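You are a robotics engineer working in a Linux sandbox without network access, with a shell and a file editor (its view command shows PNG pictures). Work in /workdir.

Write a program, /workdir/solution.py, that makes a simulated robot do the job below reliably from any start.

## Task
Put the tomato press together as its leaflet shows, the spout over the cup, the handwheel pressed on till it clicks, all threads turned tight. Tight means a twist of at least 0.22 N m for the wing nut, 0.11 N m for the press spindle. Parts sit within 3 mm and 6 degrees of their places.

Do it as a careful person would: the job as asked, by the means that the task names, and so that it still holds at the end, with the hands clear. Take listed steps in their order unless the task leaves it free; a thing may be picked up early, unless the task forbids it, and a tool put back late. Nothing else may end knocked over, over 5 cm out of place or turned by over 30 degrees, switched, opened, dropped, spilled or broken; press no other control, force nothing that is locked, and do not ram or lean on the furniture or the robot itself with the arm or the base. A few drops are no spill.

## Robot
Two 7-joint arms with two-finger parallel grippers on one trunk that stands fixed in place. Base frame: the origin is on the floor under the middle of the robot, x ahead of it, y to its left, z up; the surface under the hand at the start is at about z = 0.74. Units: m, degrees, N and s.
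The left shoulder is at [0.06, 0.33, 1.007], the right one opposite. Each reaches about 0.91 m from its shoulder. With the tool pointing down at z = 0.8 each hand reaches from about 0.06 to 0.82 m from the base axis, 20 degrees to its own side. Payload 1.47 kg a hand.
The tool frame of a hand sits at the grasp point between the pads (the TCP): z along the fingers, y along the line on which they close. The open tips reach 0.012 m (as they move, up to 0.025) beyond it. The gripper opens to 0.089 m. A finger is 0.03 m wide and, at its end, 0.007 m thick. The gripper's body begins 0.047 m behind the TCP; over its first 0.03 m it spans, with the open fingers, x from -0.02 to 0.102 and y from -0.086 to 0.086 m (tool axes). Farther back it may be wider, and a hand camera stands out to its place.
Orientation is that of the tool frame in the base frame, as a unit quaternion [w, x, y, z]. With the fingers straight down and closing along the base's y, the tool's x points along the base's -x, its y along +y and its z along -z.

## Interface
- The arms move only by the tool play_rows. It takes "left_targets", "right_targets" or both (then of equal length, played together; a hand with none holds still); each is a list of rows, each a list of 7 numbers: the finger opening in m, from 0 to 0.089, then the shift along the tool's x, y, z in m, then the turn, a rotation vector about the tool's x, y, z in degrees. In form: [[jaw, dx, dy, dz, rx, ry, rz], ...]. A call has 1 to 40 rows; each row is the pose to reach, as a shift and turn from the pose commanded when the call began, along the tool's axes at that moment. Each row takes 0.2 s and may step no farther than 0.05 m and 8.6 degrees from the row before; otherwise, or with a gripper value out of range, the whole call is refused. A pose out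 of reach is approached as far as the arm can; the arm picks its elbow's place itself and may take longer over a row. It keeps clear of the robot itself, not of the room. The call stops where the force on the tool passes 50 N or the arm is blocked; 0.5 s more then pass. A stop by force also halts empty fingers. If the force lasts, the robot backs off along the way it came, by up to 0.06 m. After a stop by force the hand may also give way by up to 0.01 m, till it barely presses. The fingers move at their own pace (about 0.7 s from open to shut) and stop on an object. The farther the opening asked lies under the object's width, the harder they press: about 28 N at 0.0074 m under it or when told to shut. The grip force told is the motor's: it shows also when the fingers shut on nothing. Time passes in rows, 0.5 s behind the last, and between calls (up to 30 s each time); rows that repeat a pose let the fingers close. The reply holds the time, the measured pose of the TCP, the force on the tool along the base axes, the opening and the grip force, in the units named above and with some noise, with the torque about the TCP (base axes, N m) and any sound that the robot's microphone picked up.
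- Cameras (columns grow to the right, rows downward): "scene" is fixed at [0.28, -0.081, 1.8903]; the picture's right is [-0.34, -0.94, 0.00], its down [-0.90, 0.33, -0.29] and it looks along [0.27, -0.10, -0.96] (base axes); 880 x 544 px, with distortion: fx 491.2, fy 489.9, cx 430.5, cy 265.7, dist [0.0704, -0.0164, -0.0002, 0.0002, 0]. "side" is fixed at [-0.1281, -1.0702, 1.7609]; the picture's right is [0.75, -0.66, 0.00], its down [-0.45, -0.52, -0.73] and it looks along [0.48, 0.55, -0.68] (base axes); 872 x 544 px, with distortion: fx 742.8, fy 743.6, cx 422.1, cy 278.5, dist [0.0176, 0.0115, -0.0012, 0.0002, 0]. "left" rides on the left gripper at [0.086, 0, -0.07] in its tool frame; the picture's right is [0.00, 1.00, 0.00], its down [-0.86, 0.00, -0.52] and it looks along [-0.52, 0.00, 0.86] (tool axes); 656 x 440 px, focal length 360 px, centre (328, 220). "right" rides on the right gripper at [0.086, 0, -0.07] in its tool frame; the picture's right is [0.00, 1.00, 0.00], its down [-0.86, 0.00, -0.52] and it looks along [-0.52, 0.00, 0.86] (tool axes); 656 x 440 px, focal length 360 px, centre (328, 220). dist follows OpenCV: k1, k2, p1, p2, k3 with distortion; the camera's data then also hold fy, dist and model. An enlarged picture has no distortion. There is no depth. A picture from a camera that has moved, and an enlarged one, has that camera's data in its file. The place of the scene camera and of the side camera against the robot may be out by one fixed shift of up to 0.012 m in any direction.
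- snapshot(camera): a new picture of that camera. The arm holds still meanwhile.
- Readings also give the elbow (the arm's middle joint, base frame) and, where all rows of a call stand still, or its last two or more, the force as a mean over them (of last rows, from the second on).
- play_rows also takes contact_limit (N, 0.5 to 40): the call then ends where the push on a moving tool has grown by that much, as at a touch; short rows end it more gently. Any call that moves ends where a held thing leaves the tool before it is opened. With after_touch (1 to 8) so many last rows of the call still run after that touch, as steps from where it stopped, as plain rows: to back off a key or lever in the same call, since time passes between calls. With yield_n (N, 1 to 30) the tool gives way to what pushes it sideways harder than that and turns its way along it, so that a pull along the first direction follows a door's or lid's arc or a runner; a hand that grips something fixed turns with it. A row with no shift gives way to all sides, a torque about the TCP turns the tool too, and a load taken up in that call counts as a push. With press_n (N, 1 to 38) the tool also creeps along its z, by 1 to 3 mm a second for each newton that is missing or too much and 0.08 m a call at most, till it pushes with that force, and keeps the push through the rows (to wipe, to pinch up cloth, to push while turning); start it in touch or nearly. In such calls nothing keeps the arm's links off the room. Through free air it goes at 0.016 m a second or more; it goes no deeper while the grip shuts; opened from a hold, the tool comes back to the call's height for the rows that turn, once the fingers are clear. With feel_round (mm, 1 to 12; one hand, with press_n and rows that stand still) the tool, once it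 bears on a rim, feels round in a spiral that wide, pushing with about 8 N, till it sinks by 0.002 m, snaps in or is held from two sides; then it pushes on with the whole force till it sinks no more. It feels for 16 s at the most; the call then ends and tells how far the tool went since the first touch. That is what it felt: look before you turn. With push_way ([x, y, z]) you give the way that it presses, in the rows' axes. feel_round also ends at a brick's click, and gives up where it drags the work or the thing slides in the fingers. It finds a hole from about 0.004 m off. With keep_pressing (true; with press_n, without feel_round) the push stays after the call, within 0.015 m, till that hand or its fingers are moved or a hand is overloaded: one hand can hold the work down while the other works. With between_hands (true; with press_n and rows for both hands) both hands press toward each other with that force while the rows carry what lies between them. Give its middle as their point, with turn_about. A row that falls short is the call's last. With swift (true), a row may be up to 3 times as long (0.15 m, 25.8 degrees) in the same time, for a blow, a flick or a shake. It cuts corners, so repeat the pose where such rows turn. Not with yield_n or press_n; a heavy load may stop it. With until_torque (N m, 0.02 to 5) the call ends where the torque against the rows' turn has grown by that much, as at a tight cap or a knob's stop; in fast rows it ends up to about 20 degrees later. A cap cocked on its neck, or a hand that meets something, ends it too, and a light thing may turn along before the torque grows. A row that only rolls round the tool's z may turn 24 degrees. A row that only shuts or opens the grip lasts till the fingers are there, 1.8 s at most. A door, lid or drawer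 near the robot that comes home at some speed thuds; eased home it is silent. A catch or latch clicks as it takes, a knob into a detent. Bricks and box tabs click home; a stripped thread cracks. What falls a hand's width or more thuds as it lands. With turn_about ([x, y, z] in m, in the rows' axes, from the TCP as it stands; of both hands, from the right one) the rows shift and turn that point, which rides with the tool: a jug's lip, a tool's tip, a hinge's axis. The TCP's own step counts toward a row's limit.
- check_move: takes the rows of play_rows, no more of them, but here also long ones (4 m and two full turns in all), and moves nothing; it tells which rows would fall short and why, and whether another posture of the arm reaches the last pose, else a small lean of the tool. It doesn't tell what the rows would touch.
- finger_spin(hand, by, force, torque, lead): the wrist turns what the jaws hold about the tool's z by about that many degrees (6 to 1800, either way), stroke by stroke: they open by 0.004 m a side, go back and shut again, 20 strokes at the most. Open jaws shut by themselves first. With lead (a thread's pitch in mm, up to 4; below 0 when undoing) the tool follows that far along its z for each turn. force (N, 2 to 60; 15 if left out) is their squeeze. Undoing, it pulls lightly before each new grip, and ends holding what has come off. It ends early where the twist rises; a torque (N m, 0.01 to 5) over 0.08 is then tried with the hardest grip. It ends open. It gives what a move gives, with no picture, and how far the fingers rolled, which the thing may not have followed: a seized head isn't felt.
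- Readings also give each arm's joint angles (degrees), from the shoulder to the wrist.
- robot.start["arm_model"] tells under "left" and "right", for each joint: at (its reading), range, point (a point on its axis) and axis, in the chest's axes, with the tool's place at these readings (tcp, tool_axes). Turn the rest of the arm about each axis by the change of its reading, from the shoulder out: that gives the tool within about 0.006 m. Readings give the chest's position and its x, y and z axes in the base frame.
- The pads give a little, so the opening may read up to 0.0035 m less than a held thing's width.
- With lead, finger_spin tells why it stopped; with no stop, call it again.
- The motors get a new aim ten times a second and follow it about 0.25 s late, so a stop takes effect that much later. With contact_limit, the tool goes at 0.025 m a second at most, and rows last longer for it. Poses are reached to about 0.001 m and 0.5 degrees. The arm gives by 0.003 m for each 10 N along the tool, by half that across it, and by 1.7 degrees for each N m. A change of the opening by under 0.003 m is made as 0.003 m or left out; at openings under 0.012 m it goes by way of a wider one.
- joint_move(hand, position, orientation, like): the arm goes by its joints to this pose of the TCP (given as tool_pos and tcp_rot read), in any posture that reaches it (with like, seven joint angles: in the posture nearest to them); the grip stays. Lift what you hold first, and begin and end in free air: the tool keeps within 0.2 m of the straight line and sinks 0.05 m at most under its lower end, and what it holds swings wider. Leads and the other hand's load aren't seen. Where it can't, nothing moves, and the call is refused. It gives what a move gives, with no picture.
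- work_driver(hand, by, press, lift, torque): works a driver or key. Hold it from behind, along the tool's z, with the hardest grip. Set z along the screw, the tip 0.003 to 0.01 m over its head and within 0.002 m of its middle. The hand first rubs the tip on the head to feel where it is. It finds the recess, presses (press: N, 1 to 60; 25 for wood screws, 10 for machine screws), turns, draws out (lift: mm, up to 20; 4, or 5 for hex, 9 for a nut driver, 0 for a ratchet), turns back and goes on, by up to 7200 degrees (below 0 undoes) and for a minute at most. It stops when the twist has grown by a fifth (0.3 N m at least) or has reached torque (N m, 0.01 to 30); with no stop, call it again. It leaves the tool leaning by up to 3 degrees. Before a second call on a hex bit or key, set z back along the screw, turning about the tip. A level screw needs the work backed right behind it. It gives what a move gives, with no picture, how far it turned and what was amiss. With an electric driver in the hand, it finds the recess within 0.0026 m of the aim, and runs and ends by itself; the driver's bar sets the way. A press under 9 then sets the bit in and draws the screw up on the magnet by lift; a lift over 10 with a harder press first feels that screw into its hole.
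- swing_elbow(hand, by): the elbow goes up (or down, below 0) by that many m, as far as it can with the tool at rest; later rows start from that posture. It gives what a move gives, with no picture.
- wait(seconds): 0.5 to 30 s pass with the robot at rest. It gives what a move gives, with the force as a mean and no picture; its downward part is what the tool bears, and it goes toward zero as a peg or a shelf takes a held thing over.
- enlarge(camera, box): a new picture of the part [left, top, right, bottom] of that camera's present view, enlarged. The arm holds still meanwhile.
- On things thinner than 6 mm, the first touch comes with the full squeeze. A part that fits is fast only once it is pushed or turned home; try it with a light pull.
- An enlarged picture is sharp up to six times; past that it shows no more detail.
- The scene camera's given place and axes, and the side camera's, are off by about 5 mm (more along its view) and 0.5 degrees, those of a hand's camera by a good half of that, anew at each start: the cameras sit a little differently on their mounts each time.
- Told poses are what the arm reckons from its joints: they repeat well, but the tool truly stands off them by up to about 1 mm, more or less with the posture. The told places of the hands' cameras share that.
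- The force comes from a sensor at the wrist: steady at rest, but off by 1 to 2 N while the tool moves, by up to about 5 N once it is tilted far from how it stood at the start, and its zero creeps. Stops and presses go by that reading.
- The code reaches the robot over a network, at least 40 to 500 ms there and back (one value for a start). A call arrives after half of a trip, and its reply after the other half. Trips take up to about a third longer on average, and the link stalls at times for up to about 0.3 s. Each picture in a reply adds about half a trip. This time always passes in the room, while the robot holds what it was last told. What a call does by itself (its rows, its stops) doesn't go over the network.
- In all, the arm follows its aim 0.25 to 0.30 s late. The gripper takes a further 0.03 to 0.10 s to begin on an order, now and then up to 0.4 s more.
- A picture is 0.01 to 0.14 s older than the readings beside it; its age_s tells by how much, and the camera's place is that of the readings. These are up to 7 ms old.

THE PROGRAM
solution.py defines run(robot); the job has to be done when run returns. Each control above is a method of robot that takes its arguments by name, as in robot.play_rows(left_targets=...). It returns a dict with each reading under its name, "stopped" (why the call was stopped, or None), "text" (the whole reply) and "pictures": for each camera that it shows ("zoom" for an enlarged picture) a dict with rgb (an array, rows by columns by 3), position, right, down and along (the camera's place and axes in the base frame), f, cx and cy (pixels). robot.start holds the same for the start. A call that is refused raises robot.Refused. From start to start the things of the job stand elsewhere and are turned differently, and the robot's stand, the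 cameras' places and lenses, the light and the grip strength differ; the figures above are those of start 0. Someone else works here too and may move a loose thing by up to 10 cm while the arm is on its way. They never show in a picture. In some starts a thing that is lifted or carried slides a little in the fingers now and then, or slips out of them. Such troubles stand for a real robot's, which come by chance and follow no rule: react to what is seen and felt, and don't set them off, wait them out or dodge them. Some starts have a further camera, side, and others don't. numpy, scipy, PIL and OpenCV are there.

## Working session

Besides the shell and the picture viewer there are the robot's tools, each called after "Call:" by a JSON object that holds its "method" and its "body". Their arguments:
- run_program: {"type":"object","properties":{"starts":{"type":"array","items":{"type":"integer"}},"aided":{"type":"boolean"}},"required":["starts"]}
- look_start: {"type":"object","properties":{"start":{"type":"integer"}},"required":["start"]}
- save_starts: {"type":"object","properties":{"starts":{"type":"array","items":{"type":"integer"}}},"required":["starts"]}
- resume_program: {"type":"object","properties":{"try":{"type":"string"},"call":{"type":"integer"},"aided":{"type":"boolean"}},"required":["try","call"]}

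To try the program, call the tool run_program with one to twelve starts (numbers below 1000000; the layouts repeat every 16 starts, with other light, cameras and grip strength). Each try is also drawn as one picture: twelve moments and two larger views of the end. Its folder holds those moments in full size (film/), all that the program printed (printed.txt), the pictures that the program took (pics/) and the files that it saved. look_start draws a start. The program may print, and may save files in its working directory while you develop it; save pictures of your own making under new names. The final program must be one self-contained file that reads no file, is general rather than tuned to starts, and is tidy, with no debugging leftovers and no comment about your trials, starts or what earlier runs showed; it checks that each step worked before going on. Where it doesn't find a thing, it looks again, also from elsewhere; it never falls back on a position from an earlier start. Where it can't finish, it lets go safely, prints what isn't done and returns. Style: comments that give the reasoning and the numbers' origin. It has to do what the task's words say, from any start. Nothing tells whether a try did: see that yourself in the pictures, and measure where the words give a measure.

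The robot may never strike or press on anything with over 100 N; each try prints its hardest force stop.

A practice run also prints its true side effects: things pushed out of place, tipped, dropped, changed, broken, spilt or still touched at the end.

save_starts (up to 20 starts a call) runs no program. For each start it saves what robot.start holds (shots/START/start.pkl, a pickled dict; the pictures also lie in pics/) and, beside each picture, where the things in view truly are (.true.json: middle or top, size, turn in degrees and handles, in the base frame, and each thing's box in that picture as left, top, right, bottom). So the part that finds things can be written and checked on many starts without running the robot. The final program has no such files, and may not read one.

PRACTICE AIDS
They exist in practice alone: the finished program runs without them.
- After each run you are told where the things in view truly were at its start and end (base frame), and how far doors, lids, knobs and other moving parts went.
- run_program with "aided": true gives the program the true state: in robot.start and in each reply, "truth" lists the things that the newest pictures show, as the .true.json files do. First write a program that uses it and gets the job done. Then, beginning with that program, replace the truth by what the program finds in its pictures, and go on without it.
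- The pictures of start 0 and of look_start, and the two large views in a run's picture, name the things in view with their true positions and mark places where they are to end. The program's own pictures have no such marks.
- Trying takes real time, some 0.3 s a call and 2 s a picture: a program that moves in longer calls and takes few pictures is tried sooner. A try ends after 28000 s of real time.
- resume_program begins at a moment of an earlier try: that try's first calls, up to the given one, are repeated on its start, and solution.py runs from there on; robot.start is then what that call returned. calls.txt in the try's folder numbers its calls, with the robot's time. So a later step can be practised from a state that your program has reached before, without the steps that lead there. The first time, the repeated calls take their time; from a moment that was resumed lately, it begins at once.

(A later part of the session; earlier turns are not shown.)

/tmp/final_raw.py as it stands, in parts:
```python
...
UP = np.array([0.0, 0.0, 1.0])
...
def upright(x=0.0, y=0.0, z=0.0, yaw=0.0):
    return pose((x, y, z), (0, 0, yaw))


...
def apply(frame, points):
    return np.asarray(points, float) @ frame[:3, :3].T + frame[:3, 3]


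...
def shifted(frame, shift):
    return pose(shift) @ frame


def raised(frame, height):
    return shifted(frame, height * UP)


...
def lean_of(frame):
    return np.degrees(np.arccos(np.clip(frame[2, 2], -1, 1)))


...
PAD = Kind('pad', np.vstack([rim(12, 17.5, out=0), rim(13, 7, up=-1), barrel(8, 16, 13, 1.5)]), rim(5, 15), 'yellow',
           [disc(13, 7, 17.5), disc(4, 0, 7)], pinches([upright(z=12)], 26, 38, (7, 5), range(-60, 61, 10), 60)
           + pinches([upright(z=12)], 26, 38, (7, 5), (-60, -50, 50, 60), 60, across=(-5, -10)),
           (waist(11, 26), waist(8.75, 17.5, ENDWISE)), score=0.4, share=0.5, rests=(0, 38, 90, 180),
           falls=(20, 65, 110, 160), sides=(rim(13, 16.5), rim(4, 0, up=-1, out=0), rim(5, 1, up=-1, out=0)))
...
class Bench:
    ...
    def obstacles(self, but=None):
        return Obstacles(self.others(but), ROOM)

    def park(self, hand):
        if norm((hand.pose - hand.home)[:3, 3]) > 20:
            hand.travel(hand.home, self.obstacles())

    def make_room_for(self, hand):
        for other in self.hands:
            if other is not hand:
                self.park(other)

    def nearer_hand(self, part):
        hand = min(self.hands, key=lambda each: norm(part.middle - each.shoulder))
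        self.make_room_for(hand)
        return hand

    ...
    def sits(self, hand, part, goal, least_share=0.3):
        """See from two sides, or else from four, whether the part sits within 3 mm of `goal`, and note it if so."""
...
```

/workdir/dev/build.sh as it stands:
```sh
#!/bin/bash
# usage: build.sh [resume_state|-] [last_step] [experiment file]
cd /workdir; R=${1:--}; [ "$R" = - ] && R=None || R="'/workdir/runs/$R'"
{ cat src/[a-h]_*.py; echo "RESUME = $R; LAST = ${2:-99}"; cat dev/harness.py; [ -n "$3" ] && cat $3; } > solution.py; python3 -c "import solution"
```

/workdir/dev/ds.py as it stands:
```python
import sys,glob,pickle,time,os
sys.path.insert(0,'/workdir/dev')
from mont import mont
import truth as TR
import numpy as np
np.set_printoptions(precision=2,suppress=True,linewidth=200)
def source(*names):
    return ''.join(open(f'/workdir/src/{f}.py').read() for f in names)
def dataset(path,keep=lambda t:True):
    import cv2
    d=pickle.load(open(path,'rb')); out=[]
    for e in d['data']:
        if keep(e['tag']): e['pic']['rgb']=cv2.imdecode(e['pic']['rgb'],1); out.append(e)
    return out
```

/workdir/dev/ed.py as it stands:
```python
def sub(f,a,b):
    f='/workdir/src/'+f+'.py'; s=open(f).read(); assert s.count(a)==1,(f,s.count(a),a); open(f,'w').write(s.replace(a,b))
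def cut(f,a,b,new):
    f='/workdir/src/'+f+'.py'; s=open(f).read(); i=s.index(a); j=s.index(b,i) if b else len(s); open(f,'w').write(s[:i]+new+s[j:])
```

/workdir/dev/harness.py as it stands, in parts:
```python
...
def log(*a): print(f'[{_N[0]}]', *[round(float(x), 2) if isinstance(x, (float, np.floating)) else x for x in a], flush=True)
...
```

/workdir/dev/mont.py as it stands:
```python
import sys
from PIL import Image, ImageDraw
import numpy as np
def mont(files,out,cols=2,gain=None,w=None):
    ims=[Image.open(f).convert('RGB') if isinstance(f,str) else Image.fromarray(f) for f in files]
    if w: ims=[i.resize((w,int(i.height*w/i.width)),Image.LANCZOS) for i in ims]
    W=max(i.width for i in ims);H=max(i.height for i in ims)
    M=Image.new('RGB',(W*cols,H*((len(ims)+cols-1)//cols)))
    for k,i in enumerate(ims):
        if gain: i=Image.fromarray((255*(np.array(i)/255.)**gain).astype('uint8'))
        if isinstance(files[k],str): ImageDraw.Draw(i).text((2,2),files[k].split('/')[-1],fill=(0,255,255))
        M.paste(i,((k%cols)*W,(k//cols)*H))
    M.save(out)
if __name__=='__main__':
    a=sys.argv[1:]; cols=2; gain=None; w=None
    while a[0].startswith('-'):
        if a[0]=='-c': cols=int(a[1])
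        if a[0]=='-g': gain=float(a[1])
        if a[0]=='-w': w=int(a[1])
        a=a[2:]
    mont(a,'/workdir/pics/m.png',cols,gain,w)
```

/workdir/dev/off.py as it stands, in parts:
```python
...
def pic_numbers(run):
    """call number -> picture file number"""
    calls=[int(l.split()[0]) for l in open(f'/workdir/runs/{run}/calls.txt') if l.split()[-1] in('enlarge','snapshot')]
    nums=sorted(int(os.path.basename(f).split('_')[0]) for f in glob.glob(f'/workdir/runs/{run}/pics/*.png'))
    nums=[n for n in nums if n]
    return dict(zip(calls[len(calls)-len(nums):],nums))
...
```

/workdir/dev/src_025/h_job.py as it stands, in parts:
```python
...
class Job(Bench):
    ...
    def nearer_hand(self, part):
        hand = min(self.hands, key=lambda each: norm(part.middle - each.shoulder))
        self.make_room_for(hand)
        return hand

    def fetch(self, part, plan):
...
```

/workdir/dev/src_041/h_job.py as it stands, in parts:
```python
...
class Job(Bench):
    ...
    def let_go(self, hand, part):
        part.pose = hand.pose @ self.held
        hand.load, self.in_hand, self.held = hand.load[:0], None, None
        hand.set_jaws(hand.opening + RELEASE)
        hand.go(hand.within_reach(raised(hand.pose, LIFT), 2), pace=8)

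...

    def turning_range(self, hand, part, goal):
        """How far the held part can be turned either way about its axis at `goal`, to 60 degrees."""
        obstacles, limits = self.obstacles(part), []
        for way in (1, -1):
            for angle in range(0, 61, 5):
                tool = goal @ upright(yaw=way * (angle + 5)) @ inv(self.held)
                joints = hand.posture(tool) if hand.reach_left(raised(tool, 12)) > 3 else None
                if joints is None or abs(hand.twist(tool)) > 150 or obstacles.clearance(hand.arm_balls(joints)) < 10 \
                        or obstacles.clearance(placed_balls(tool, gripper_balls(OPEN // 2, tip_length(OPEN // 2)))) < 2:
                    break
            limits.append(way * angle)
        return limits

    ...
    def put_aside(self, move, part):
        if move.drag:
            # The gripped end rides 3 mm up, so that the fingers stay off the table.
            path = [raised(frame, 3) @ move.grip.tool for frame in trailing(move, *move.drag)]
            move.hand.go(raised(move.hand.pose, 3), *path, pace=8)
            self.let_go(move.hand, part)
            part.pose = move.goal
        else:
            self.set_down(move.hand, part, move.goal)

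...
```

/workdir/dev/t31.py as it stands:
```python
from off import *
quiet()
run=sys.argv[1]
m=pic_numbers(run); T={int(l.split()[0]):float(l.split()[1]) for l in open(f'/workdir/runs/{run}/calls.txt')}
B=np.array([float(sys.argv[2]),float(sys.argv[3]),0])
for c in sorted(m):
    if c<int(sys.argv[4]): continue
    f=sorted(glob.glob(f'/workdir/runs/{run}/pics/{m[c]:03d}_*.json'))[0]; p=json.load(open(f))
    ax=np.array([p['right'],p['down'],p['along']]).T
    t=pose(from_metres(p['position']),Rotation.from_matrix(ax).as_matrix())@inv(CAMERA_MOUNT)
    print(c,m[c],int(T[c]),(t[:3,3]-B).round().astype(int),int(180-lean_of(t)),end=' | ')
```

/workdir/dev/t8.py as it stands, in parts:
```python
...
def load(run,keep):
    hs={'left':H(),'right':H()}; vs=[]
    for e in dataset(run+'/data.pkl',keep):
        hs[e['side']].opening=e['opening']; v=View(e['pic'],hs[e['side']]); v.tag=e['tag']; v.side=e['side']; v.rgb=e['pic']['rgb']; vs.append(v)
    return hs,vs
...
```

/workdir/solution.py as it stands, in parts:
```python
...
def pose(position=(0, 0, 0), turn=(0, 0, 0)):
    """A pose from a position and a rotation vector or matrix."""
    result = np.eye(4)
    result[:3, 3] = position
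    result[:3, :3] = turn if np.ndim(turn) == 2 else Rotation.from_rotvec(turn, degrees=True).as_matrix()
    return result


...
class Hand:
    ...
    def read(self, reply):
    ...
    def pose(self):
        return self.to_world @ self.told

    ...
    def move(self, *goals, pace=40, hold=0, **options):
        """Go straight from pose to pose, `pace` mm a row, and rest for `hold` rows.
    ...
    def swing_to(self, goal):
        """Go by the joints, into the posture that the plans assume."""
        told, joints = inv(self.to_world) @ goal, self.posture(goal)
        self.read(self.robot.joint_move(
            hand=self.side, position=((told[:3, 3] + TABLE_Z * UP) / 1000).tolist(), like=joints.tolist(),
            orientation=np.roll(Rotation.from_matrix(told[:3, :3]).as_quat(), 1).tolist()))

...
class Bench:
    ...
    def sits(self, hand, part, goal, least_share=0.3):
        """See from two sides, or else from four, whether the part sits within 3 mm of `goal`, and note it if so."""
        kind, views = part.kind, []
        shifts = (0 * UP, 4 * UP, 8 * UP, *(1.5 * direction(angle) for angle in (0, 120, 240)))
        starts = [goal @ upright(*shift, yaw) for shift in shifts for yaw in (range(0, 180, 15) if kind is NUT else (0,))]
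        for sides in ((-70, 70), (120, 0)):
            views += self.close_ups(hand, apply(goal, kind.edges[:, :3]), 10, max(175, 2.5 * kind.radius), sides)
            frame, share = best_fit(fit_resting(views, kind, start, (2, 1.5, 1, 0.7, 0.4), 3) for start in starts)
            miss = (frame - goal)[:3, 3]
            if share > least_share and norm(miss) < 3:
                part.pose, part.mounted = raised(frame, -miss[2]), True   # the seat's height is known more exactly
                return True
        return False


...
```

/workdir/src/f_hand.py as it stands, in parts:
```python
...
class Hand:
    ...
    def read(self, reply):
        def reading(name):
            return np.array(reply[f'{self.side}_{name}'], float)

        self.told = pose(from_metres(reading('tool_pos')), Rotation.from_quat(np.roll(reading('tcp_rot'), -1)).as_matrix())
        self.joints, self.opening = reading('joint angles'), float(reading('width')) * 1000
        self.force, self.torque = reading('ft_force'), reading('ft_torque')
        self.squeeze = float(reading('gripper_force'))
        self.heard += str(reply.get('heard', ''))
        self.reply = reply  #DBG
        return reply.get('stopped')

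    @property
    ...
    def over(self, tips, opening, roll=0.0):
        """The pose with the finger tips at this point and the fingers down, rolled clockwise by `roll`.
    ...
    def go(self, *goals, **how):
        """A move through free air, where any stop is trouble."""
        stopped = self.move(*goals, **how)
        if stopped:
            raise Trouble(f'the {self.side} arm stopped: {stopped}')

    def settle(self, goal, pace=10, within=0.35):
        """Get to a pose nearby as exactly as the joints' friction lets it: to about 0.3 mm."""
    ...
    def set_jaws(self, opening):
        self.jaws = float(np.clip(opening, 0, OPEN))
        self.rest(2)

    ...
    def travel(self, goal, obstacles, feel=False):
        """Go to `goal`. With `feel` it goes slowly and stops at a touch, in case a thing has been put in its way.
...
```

View /workdir/pics/m.png

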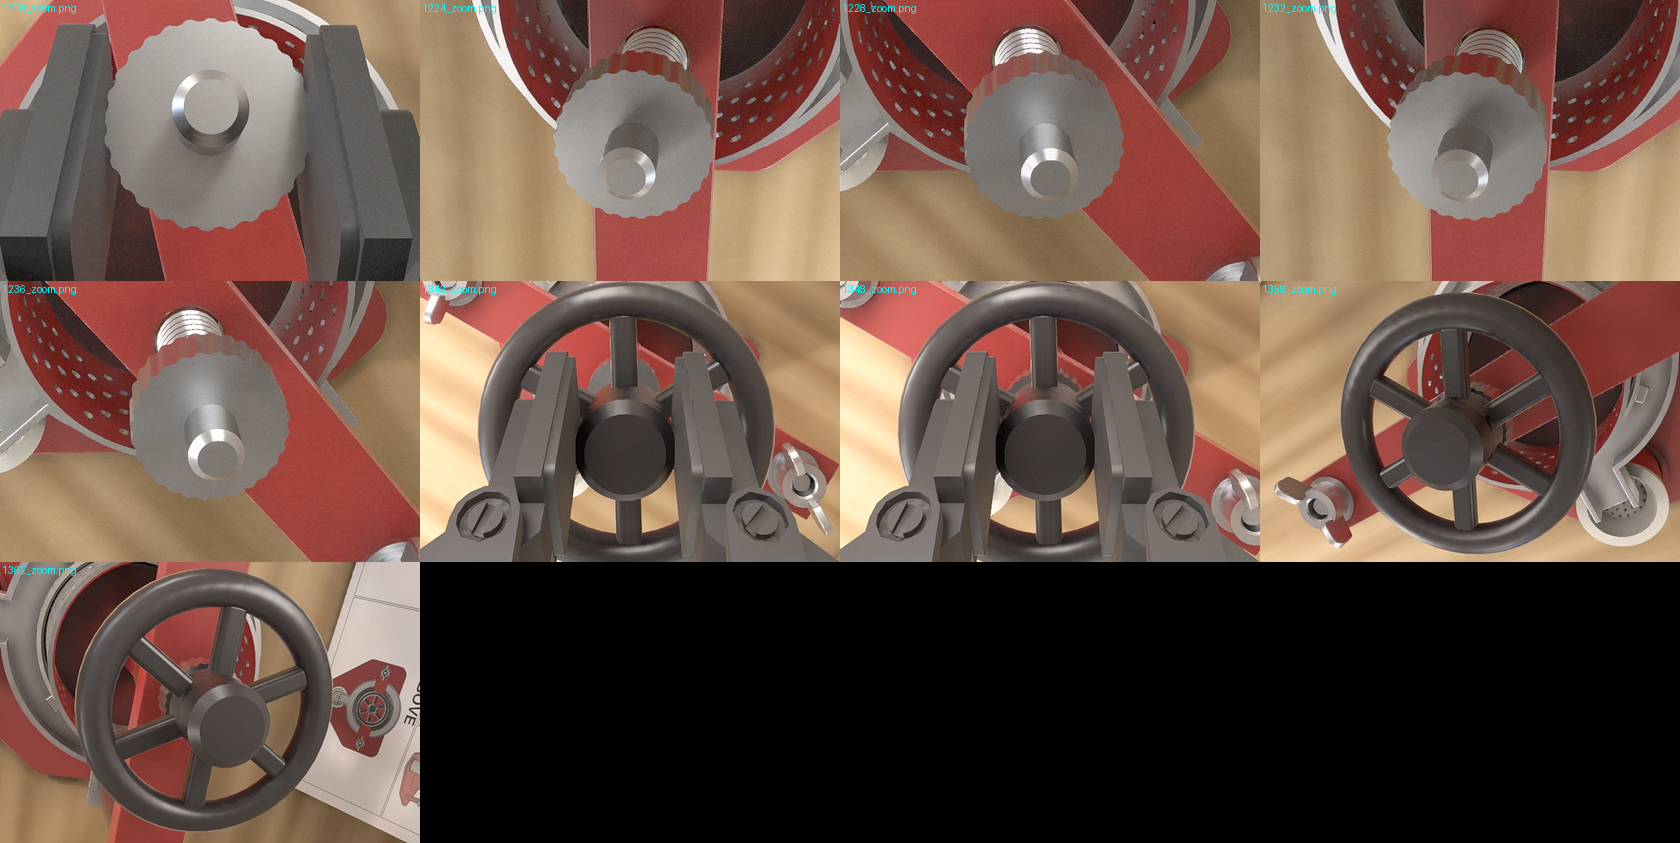

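```bash
cd /workdir/dev; python3 t31.py 041_start142 670 115 410 | tr '|' '\n' | head -18 | tr '\n' '|'; echo; python3 - <<'E'
L=[l.split() for l in open('/workdir/runs/041_start142/calls.txt')]
T=[(int(a[0]),float(a[1]),a[3]) for a in L]
for lo,hi in ((480,498),(1040,1082),(1137,1160),(1272,1307)):
    print(' '.join(f'{c}:{t-T[c-2][1]:.1f}{"" if n=="play_rows" else n[0].upper()}' for c,t,n in T[lo-1:hi])); print()
E
python3 - <<'E'
import sys; sys.argv=['']
from off import *
m=pic_numbers('041_start142')
fs=[sorted(glob.glob(f'/workdir/runs/041_start142/pics/{m[c]:03d}_*.png'))[0] for c in sorted(m) if 420<c<500]
from mont import mont
mont(fs,'/workdir/pics/m.png',4,0.7,400)
E
```

```text
410 460 1030 [ 153 -215  120] 30 | 414 464 1039 [ -5  -2 269] 30 | 424 474 1064 [-35  -4 219] 14 | 428 479 1073 [-15 -32 218] 14 | 432 483 1084 [-194 -204  100] 0 | 435 486 1090 [-203 -230  100] 0 | 438 489 1097 [-177 -235   99] 0 | 443 494 1110 [-156 -250  243] 0 | 444 495 1110 [-156 -250  243] 0 | 445 496 1111 [-156 -250  243] 0 | 446 497 1111 [-156 -250  243] 0 | 450 501 1120 [-193 -178  242] 0 | 451 502 1120 [-193 -178  242] 0 | 452 503 1121 [-193 -178  242] 0 | 453 504 1121 [-193 -178  242] 0 | 457 509 1135 [-172 -152  104] 0 | 460 512 1141 [-181 -177  104] 0 | 463 515 1147 [-154 -181  104] 0 |
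480:1.3 481:0.4E 482:5.7 483:3.7 484:1.3 485:0.4E 486:2.2 487:3.5 488:1.7 489:2.0 490:5.3 491:1.8 492:1.7 493:0.3E 494:5.6 495:1.1 496:1.3 497:0.4E 498:5.8

1040:1.5 1041:1.7 1042:3.8 1043:1.7 1044:2.8 1045:1.5 1046:1.5 1047:1.5 1048:2.0 1049:2.9 1050:1.7 1051:2.8 1052:1.5 1053:1.5 1054:1.5 1055:2.2 1056:6.7 1057:1.3 1058:1.3 1059:1.3 1060:1.3 1061:1.3 1062:1.3 1063:1.4 1064:1.1 1065:1.3 1066:1.3 1067:1.4 1068:1.3 1069:1.1 1070:1.3 1071:1.1 1072:1.1 1073:1.1 1074:2.0 1075:1.7 1076:5.4 1077:2.7 1078:5.3 1079:1.2 1080:1.3 1081:0.4E 1082:4.7

1137:0.4E 1138:5.7 1139:2.3 1140:1.3 1141:0.4E 1142:2.0 1143:1.5 1144:1.5 1145:2.8 1146:5.3 1147:1.3 1148:1.8 1149:2.3 1150:1.9 1151:1.6 1152:2.8J 1153:3.7 1154:1.8 1155:0.3E 1156:5.6 1157:1.3 1158:1.3 1159:0.4E 1160:5.6

1272:0.4E 1273:2.2 1274:1.5 1275:1.5 1276:3.1 1277:1.3 1278:0.4E 1279:5.4 1280:1.9 1281:5.1 1282:2.1 1283:1.5 1284:1.9 1285:3.8 1286:1.9 1287:0.4E 1288:5.6 1289:1.3 1290:1.3 1291:0.4E 1292:5.8 1293:3.3 1294:5.3 1295:2.0 1296:1.7 1297:1.5 1298:1.5 1299:2.3 1300:2.9 1301:2.9 1302:2.9 1303:2.9 1304:1.7 1305:1.6 1306:5.3 1307:1.9
```

View /workdir/pics/m.png

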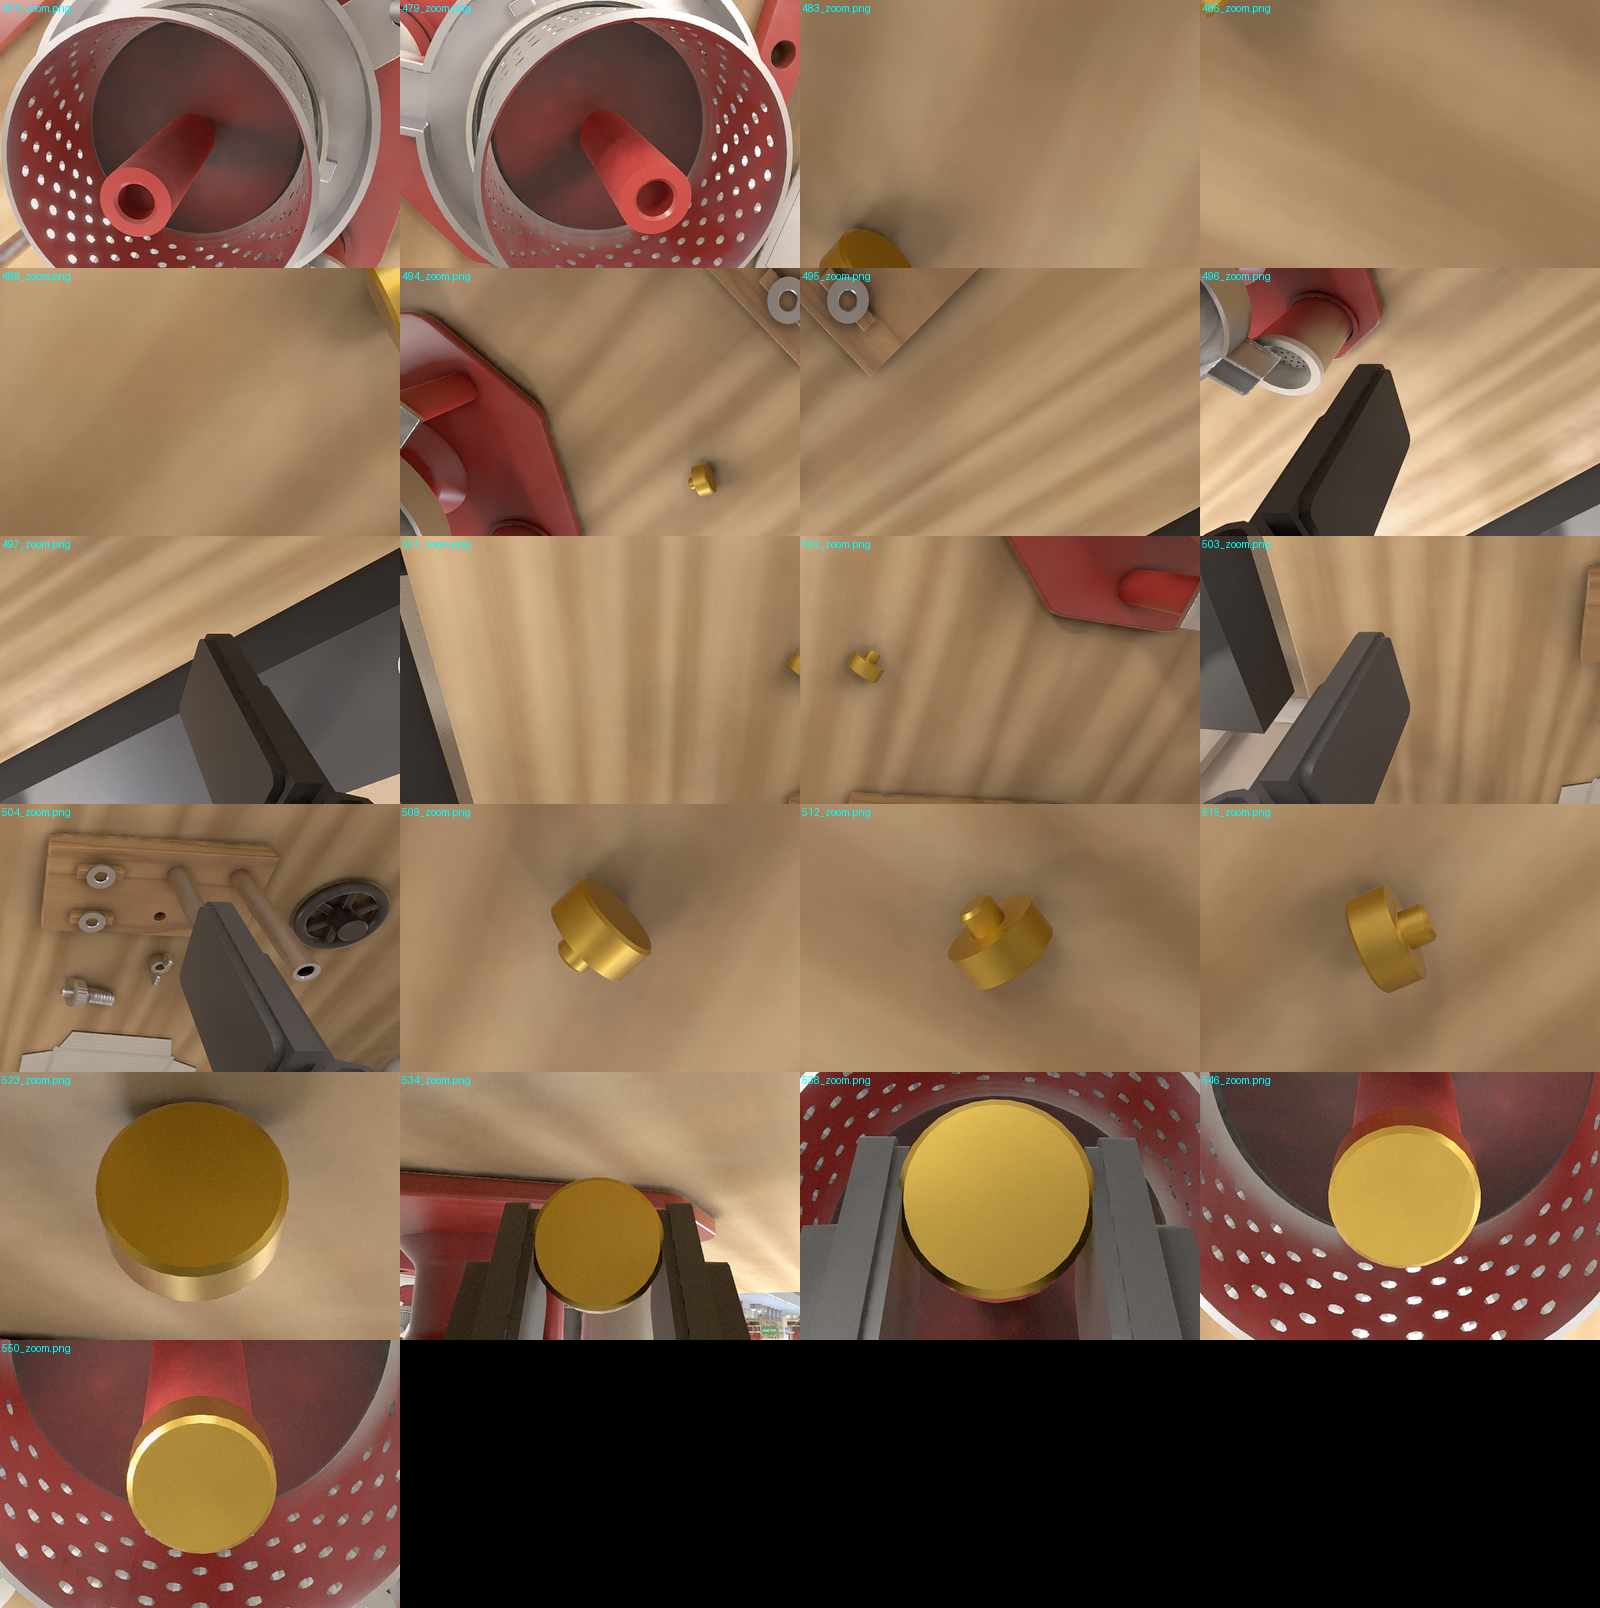

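```bash
cd /workdir/dev; cat harness.py; grep -n -E "state|mounted pad" ../runs/035_start113/log.txt | cut -c1-150 | head; python3 - <<'E'
import pickle
from off import *
for r in ('035_start113','035_start119'):
    st=pickle.load(open(f'/workdir/runs/{r}/state_7.pkl','rb')); print(r,{k:(v if isinstance(v,int) else type(v)) for k,v in st.items()} if isinstance(st,dict) else type(st))
E
python3 - <<'E'
L=[l.split() for l in open('/workdir/runs/041_start142/calls.txt')]
T=[(int(a[0]),float(a[1]),a[3]) for a in L]
for lo,hi in ((205,250),(852,946),(997,1042),(1168,1246)):
    print(' '.join(f'{c}:{t-T[c-2][1]:.1f}{"" if n=="play_rows" else n[0].upper()}' for c,t,n in T[lo-1:hi])); print()
E
```

```text
import resource, pickle, sys, os, time, traceback
np.set_printoptions(precision=2, suppress=True, linewidth=200)
_T0 = time.time(); _N = [0]; _SH = [0]
def log(*a): print(f'[{_N[0]}]', *[round(float(x), 2) if isinstance(x, (float, np.floating)) else x for x in a], flush=True)
def shot(view, kind, frame, tag):
    im = np.ascontiguousarray(view.rgb[..., ::-1]).copy()
    for x, y in view.project(view.edge_points(kind.edges_at(frame), frame)[0]): cv2.circle(im, (int(round(x)), int(round(y))), 1, (0, 255, 0), -1)
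    cv2.imwrite(f's{_N[0]:04d}_{kind.name.replace(" ", "")}_{tag}.jpg', im)
def note(tag, **kw):
    with open('notes.pkl', 'ab') as f: pickle.dump(dict(tag=tag, call=_N[0], **kw), f)
def meddle(job, move, part, tool): return tool
_view_init = View.__init__
def _noted(s, picture, hand):
    _view_init(s, picture, hand)
    if 'robot' in hand.__dict__ and isinstance(hand.robot, Proxy): note('view', side=hand.side, told=hand.told, opening=hand.opening, to_world=hand.to_world, mount_error=hand.mount_error, table_colour=hand.table_colour, truth=hand.robot.last.get('truth'))
View.__init__ = _noted
class Proxy:
    def __init__(s, robot): s._r = robot; s.start = dict(robot.start); s.Refused = robot.Refused
    def __getattr__(s, name):
        f = getattr(s._r, name)
        def call(**kw):
            r = f(**kw); _N[0] += 1; s.last = r
            if r.get('heard'): log('HEARD', r['heard'])
            if r.get('truth'): s.truth = r['truth']
            return r
        return call
KINDS = {k.name: k for k in (BASE, LEAFLET, RACK, *LOOSE_KINDS)}
_I = [0]
def save(job, i, extra=None):
    if isinstance(i, int): _I[0] = i
    m = job.in_hand and (job.hands.index(job.in_hand[0].hand), job.parts.index(job.in_hand[1]), job.in_hand[0].grip.__dict__, job.in_hand[0].start, job.in_hand[0].goal, job.in_hand[0].drag)
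    st = dict(call=_N[0], step=i, parts=[(p.kind.name, p.pose, p.mounted) for p in job.parts], held=job.held, gripped=job.gripped, extra=extra, index=_I[0], move=m,
              hands=[{k: getattr(h, k) for k in ('to_world', 'mount_error', 'table_colour', 'jaws', 'load', 'focal', 'size')} for h in job.hands])
    pickle.dump(st, open(f'state_{i}.pkl', 'wb')); log(f'STATE {i} call {_N[0]} t {job.hands[0].reply["t"]:.0f}/{job.hands[1].reply["t"]:.0f} cpu {time.process_time():.0f} real {time.time() - _T0:.0f} MB {resource.getrusage(resource.RUSAGE_SELF).ru_maxrss // 1024}')
def restore(robot, path):
    st = pickle.load(open(path, 'rb')); _N[0] = st['call']
    robot.start['pictures'] = {s: dict(f=360, rgb=np.zeros((440, 656, 3))) for s in ('left', 'right')}
    job = Job(robot); job.parts = [Part(KINDS[n], p, m) for n, p, m in st['parts']]; job.held = st["held"]; job.gripped = st.get("gripped", job.held)
    for h, d in zip(job.hands, st['hands']): h.__dict__.update(d)
    m = st.get('move'); _I[0] = st.get('index', 0)
    if m: job.in_hand = Move(0, job.hands[m[0]], Grip(**{"skims": False, **m[2]}), *m[3:]), job.parts[m[1]]
    return job, st
real_run = run
def run(robot):
    sys.stdout = open('log.txt', 'w'); robot = Proxy(robot); job = None
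    try:
        if not RESUME and 'experiment' not in globals(): real_run(robot)
        else:
            if RESUME: job, st = restore(robot, RESUME)
            else: job, st = Job(robot), None; job.get_bearings()
            if 'experiment' in globals(): experiment(job, robot, st)
            else:
                if not isinstance(st['step'], int): job.recover()
                for i in range(st.get('index', st['step']), min(LAST + 1, len(STEPS))):
                    save(job, i); job.do(STEPS[i])
                save(job, i + 1)
                if i == 15: job.withdraw()
    except Exception as e:
        log('EXC', traceback.format_exc() if not isinstance(e, Trouble) else e)
        if job: save(job, 'end')
    log('END real', time.time() - _T0, 'cpu', time.process_time())
    sys.stdout.close(); sys.stdout = sys.__stdout__
287:[411]  mounted pad share 0.95 off [ 1.2 -0.2  0.1] yaw 0.0
035_start113 {'call': 411, 'step': 7, 'parts': <class 'list'>, 'held': <class 'NoneType'>, 'gripped': <class 'numpy.ndarray'>, 'extra': <class 'NoneType'>, 'index': 7, 'move': <class 'NoneType'>, 'hands': <class 'list'>}
035_start119 {'call': 442, 'step': 7, 'parts': <class 'list'>, 'held': <class 'NoneType'>, 'gripped': <class 'numpy.ndarray'>, 'extra': <class 'NoneType'>, 'index': 7, 'move': <class 'NoneType'>, 'hands': <class 'list'>}
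205:1.3 206:0.4E 207:5.4 208:11.2 209:1.3 210:0.3E 211:1.8 212:1.5 213:1.5 214:3.3 215:1.5 216:1.6 217:1.5 218:1.6 219:2.4 220:1.3 221:0.3E 222:1.6 223:1.3 224:2.0 225:1.7 226:1.3 227:0.4E 228:2.0 229:1.6 230:1.5 231:4.1 232:1.7 233:1.9 234:1.7 235:5.5 236:5.3 237:2.5 238:1.7 239:0.4E 240:4.9 241:1.4 242:0.4E 243:4.9 244:1.4 245:0.3E 246:5.9 247:2.7 248:1.3 249:0.3E 250:4.8

852:6.5 853:1.3 854:2.3 855:1.6 856:1.5 857:1.7 858:1.5 859:2.4 860:2.7 861:1.5 862:1.5 863:1.5 864:2.2 865:4.2 866:2.2 867:2.7 868:1.5 869:1.5 870:1.6 871:1.9 872:4.3 873:2.1 874:2.7 875:1.5 876:1.6 877:1.5 878:1.7 879:3.9 880:2.1 881:2.7 882:1.5 883:1.5 884:1.7 885:3.9 886:2.1 887:2.8 888:1.5 889:1.5 890:1.5 891:1.7 892:4.3 893:1.7 894:2.7 895:1.6 896:1.5 897:1.5 898:1.7 899:3.4 900:1.7 901:2.7 902:1.6 903:1.7 904:2.9 905:2.2 906:2.7 907:1.5 908:1.7 909:2.9 910:1.8 911:2.7 912:1.5 913:1.5 914:1.5 915:1.7 916:7.7 917:2.2 918:2.7 919:1.5 920:1.7 921:2.0 922:1.3 923:1.4 924:1.3 925:1.3 926:1.3 927:1.3 928:1.3 929:1.4 930:1.3 931:1.3 932:1.1 933:1.1 934:1.3 935:1.3 936:1.1 937:1.2 938:1.1 939:1.7 940:1.7 941:5.4 942:1.5 943:5.4 944:2.9 945:1.9 946:0.4E

997:5.5 998:2.3 999:1.8 1000:2.4 1001:2.1 1002:2.9 1003:1.5 1004:1.8 1005:4.3 1006:2.6 1007:2.7 1008:1.5 1009:1.5 1010:1.5 1011:2.0 1012:3.8 1013:2.2 1014:2.7 1015:1.5 1016:1.5 1017:1.5 1018:1.7 1019:3.4 1020:2.4 1021:2.7 1022:1.5 1023:1.7 1024:4.3 1025:1.7 1026:2.8 1027:1.5 1028:1.5 1029:1.7 1030:3.4 1031:1.7 1032:2.7 1033:1.6 1034:1.5 1035:1.7 1036:1.9 1037:4.7 1038:2.1 1039:2.8 1040:1.5 1041:1.7 1042:3.8

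1168:2.6 1169:2.4 1170:2.2 1171:3.9 1172:1.5 1173:2.8 1174:1.6 1175:1.5 1176:3.4 1177:1.5 1178:2.7 1179:1.5 1180:1.6 1181:1.7 1182:3.4 1183:1.5 1184:2.7 1185:1.5 1186:1.5 1187:1.5 1188:1.5 1189:3.4 1190:2.0 1191:2.7 1192:1.5 1193:1.5 1194:1.5 1195:2.1 1196:3.4 1197:2.0 1198:2.7 1199:1.5 1200:1.5 1201:1.6 1202:1.7 1203:3.4 1204:1.9 1205:2.7 1206:1.6 1207:1.5 1208:1.5 1209:1.5 1210:3.4 1211:1.5 1212:2.7 1213:1.6 1214:1.5 1215:1.5 1216:1.5 1217:3.0 1218:1.9 1219:2.8 1220:1.5 1221:1.5 1222:1.6 1223:3.3 1224:1.5 1225:2.7 1226:1.6 1227:1.5 1228:1.5 1229:1.9 1230:2.7 1231:1.3 1232:1.3 1233:1.3 1234:1.4 1235:1.3 1236:1.3 1237:1.1 1238:1.1 1239:1.2 1240:1.5 1241:1.8 1242:5.4 1243:2.1 1244:5.4 1245:3.3 1246:1.5
```

```bash
cd /workdir/dev; cat > p.py <<'E'
from ed import *
sub('h_job', '''    def turning_range(self, hand, part, goal):''', '''    def centre_pad(self, part, goal):
        """The plate lies loose in the basket, and goes where the pad's pin has pushed it. Closing the
        jaws on the pad, one way and then crosswise, draws both onto the axis of the press."""
        hand, grip = self.nearer_hand(part), PAD.grips[0]
        for roll in (-45, 45):
            tool = hand.over(apply(goal, 9 * UP), grip.width, roll)   # 2 mm over the plate's stem
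            hand.jaws = grip.gap
            hand.travel(raised(tool, 15), self.obstacles())
            hand.settle(tool, pace=5)
            hand.set_jaws(grip.width - 8)
            log(f'  centred {hand.side} lean {180 - lean_of(tool):.1f} w {hand.opening:.1f} F {hand.force}')  #DBG
            hand.set_jaws(grip.gap)
            hand.go(raised(tool, 15), pace=8)

    def turning_range(self, hand, part, goal):''')
E
python3 p.py; cat > x14.py <<'E'
# centring the pad and plate
def experiment(job, robot, st):
    part = next(p for p in job.parts if p.kind is PAD); goal = upright(0, 0, 164)
    def truth(tag):
        robot.snapshot(camera='scene')
        log(tag, [(t['name'].split()[-1], (np.array(t['centre']) * 1000 - (670, 15, 0)).round(1).tolist(), t.get('tilt')) for t in robot.last['truth'] if t['name'].split()[-1] in ('pad', 'plate', 'basket', 'tray', 'pan')])
    def show(tag):
        hand = job.nearer_hand(part); job.sits(hand, part, goal); job.park(hand); truth(tag)
    show('start')
    for off, other in (((-3, -2), 0), ((2, 3), 1), ((3, -3), 0), ((-4, 1), 1)):
        job.centre_pad(part, shifted(goal, (*off, 0))); show(f'pushed {off}')
        if other:
            keep = job.nearer_hand; far = [h for h in job.hands if h is not keep(part)][0]
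            job.make_room_for(far); job.nearer_hand = lambda p: far
        job.centre_pad(part, goal); show('centred')
        job.__dict__.pop('nearer_hand', None)
E
cd ..; dev/build.sh 035_start113/state_7.pkl 99 dev/x14.py
```

```text
(no output)
```

Call:
{"method": "resume_program", "body": {"try": "035_start113", "call": 411, "aided": true}}

```text
start 113: the program ran to its end; ended at 1294 s after 233 calls; force stops 0; side effects: none; picture: runs/042_start113/film.png
truly, at the start (base frame, m): juice cup middle [0.408, 0.094, 0.77], turned -50.0 degrees; seed sieve middle [0.513, 0.343, 0.75], turned -124.0 degrees; juice pan middle [0.669, 0.264, 0.751], turned -89.0 degrees; drain tray middle [0.709, 0.49, 0.749], turned 25.0 degrees; press basket middle [0.564, -0.186, 0.776], turned 10.0 degrees; pressing plate middle [0.697, -0.19, 0.781], turned -80.0 degrees; thrust pad middle [0.712, -0.423, 0.749], turned -118.0 degrees; spacer tube middle [0.662, -0.294, 0.814], turned -93.0 degrees; washer middle [0.592, -0.291, 0.772], turned -93.0 degrees; spacer tube middle [0.719, -0.298, 0.814], turned -93.0 degrees; washer middle [0.589, -0.345, 0.772], turned -93.0 degrees; crossbeam middle [0.759, 0.005, 0.748], turned 91.0 degrees; wing nut middle [0.444, -0.26, 0.751], turned 19.0 degrees; wing nut middle [0.912, -0.193, 0.751], turned -151.0 degrees; press spindle middle [0.583, -0.455, 0.753], turned -79.0 degrees; handwheel middle [0.814, -0.199, 0.754], turned -91.0 degrees
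truly, at the end (base frame, m): juice cup middle [0.563, 0.015, 0.782], turned -49.0 degrees; seed sieve middle [0.564, 0.015, 0.806], turned -132.0 degrees; juice pan middle [0.659, 0.016, 0.831], turned -90.0 degrees; drain tray middle [0.67, 0.015, 0.833], turned -18.0 degrees; press basket middle [0.669, 0.016, 0.864], turned 53.0 degrees; pressing plate middle [0.67, 0.016, 0.869], turned -69.0 degrees; thrust pad middle [0.67, 0.015, 0.913], turned -129.0 degrees; spacer tube middle [0.662, -0.294, 0.814], turned -93.0 degrees; washer middle [0.592, -0.291, 0.772], turned -93.0 degrees; spacer tube middle [0.719, -0.298, 0.814], turned -93.0 degrees; washer middle [0.589, -0.345, 0.772], turned -93.0 degrees; crossbeam middle [0.759, 0.005, 0.748], turned 91.0 degrees; wing nut middle [0.444, -0.26, 0.751], turned 19.0 degrees; wing nut middle [0.912, -0.193, 0.751], turned -151.0 degrees; press spindle middle [0.583, -0.455, 0.753], turned -79.0 degrees; handwheel middle [0.814, -0.199, 0.754], turned -91.0 degrees
```

```bash
cd /workdir; d=$(ls -d runs/042*); grep -v -E 'travel|unwind' $d/log.txt | cut -c1-260
```

```text
[415]   SHORT [175. -55. -95.  42. -63. 108. -48.]
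[424]  mounted pad share 0.94 off [ 0.7 -0.3  0.6] yaw 0.0
[427] start [('pan', [-11.0, 1.0, 831.0], 0), ('tray', [1.0, 1.0, 833.0], 0), ('basket', [0.0, 0.0, 864.0], 0), ('plate', [1.0, 0.0, 869.0], 0), ('pad', [1.0, 0.0, 913.0], 0)]
[433]   centred left lean 0.0 w 25.5 F [-0.3 -0.4  0.1]
[440]   centred left lean 0.0 w 25.5 F [ 1.5 -0.1  2.4]
[449]  mounted pad share 0.95 off [-2.8 -1.   0.3] yaw 0.0
[455]  mounted pad share 0.94 off [-2.9 -1.2  0.8] yaw 0.0
[458] pushed (-3, -2) [('pan', [-11.0, 1.0, 831.0], 0), ('tray', [1.0, 1.0, 833.0], 0), ('basket', [-1.0, 0.0, 864.0], 0), ('plate', [-2.0, -1.0, 869.0], 0), ('pad', [-3.0, -1.0, 913.0], 0)]
[464]   centred left lean 0.0 w 25.5 F [-0.3 -0.3  0. ]
[471]   centred left lean 0.0 w 25.5 F [-0.5 -0.5 -0.2]
[480]  mounted pad share 0.93 off [-0.7 -0.4  0.4] yaw 0.0
[483] centred [('pan', [-11.0, 1.0, 831.0], 0), ('tray', [1.0, 1.0, 833.0], 0), ('basket', [-1.0, 0.0, 864.0], 0), ('plate', [-2.0, -1.0, 869.0], 0), ('pad', [-1.0, 0.0, 913.0], 0)]
[489]   centred left lean 0.0 w 25.5 F [-0.1 -0.4  0.3]
[496]   centred left lean 0.0 w 25.5 F [-1.4 -1.2 -0.1]
[505]  mounted pad share 0.68 off [1.7 0.6 7.1] yaw 0.0
[511]  mounted pad share 0.95 off [2.6 2.7 0.6] yaw 0.0
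[514] pushed (2, 3) [('pan', [-11.0, 1.0, 831.0], 0), ('tray', [1.0, 1.0, 833.0], 0), ('basket', [1.0, 2.0, 864.0], 0), ('plate', [2.0, 2.0, 869.0], 0), ('pad', [3.0, 3.0, 913.0], 0)]
[520]   centred right lean 1.5 w 26.1 F [ 0.5 -0.1  0.3]
[527]   centred right lean 1.5 w 26.1 F [ 0.7 -0.3  0.3]
[536]  mounted pad share 0.94 off [ 0.9 -0.7 -0. ] yaw 0.0
[540] centred [('pan', [-11.0, 1.0, 831.0], 0), ('tray', [1.0, 1.0, 833.0], 0), ('basket', [1.0, 1.0, 864.0], 0), ('plate', [1.0, 0.0, 869.0], 0), ('pad', [1.0, -1.0, 913.0], 0)]
[546]   centred left lean 0.0 w 25.5 F [-0.5 -0.1 -0.2]
[553]   centred left lean 0.0 w 25.5 F [-0.4  0.   0.2]
[562]  mounted pad share 0.64 off [ 2.3 -1.8 -0.1] yaw 0.0
[565] pushed (3, -3) [('pan', [-11.0, 1.0, 831.0], 0), ('tray', [1.0, 0.0, 833.0], 0), ('basket', [1.0, -2.0, 864.0], 0), ('plate', [2.0, -3.0, 869.0], 0), ('pad', [3.0, -3.0, 913.0], 0)]
[571]   centred left lean 0.0 w 25.5 F [-0.4 -0.2  2.5]
[578]   centred left lean 0.0 w 25.5 F [-0.5 -0.3  0.3]
[587]  mounted pad share 0.96 off [ 0.2 -0.7  0.2] yaw 0.0
[590] centred [('pan', [-11.0, 1.0, 831.0], 0), ('tray', [1.0, 0.0, 833.0], 0), ('basket', [1.0, -2.0, 864.0], 0), ('plate', [1.0, 0.0, 869.0], 0), ('pad', [0.0, 0.0, 913.0], 0)]
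[594]   centred left lean 0.0 w 25.5 F [-0.5 -0.3  0.3]
[601]   centred left lean 0.0 w 25.5 F [-0.6 -0.3  0.4]
[610]  mounted pad share 0.92 off [-3.1  1.3  0.7] yaw 0.0
[616]  mounted pad share 0.95 off [-3.2  1.3  0.6] yaw 0.0
[619] pushed (-4, 1) [('pan', [-11.0, 1.0, 831.0], 0), ('tray', [0.0, 0.0, 833.0], 0), ('basket', [-1.0, 1.0, 864.0], 0), ('plate', [-3.0, 1.0, 869.0], 0), ('pad', [-3.0, 1.0, 913.0], 0)]
[625]   centred right lean 1.5 w 26.1 F [ 0.8 -0.4  0.2]
[632]   centred right lean 1.5 w 26.1 F [ 0.8 -0.2  0.2]
[641]  mounted pad share 0.94 off [ 0.5 -0.1  0.1] yaw 0.0
[644] centred [('pan', [-11.0, 1.0, 831.0], 0), ('tray', [0.0, 0.0, 833.0], 0), ('basket', [-1.0, 1.0, 864.0], 0), ('plate', [0.0, 1.0, 869.0], 0), ('pad', [0.0, 0.0, 913.0], 0)]
[644] END real 842.88 cpu 5.17
```

```bash
cd /workdir/dev; grep -c "self.centre_pad" ../src/h_job.py; cat > p.py <<'E'
from ed import *
sub('h_job', '''            self.let_go(move.hand, part)
            if not self.sits(move.hand, part, goal):''', '''            self.let_go(move.hand, part)
            if kind is PAD:
                self.centre_pad(part, goal)
            if not self.sits(move.hand, part, goal):''')
sub('g_find', '''        kind, views = part.kind, []
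        shifts = (0 * UP''', '''        self.make_room_for(hand)
        kind, views = part.kind, []
        shifts = (0 * UP''')
sub('f_hand', '''        self.read(self.robot.joint_move(''', '''        self.read(self.robot.joint_move(''')
sub('f_hand', '''        self.reply = reply  #DBG
''', '''        self.reply = reply  #DBG
        if 'passed its limit' in str(reply.get('stopped')): log('FORCESTOP', self.side, self.pose[:3, 3].round(), [f.name for f in traceback.extract_stack()[-7:-1]], reply['stopped'])  #DBG
''')
E
python3 p.py; cd ..; grep -h -o "STOP stopped in row 2 (left hand): the force.*" runs/038_start126/log.txt | cut -c1-200; dev/build.sh - 99; grep -n "centre_pad" solution.py
```

```text
0
STOP stopped in row 2 (left hand): the force on the tool passed its limit at 50 N (the readings are from after the stop); the commanded pose is now the measured one [ 0.9 -0.7  1.5]
1758:    def centre_pad(self, part, goal):
1921:                self.centre_pad(part, goal)
```

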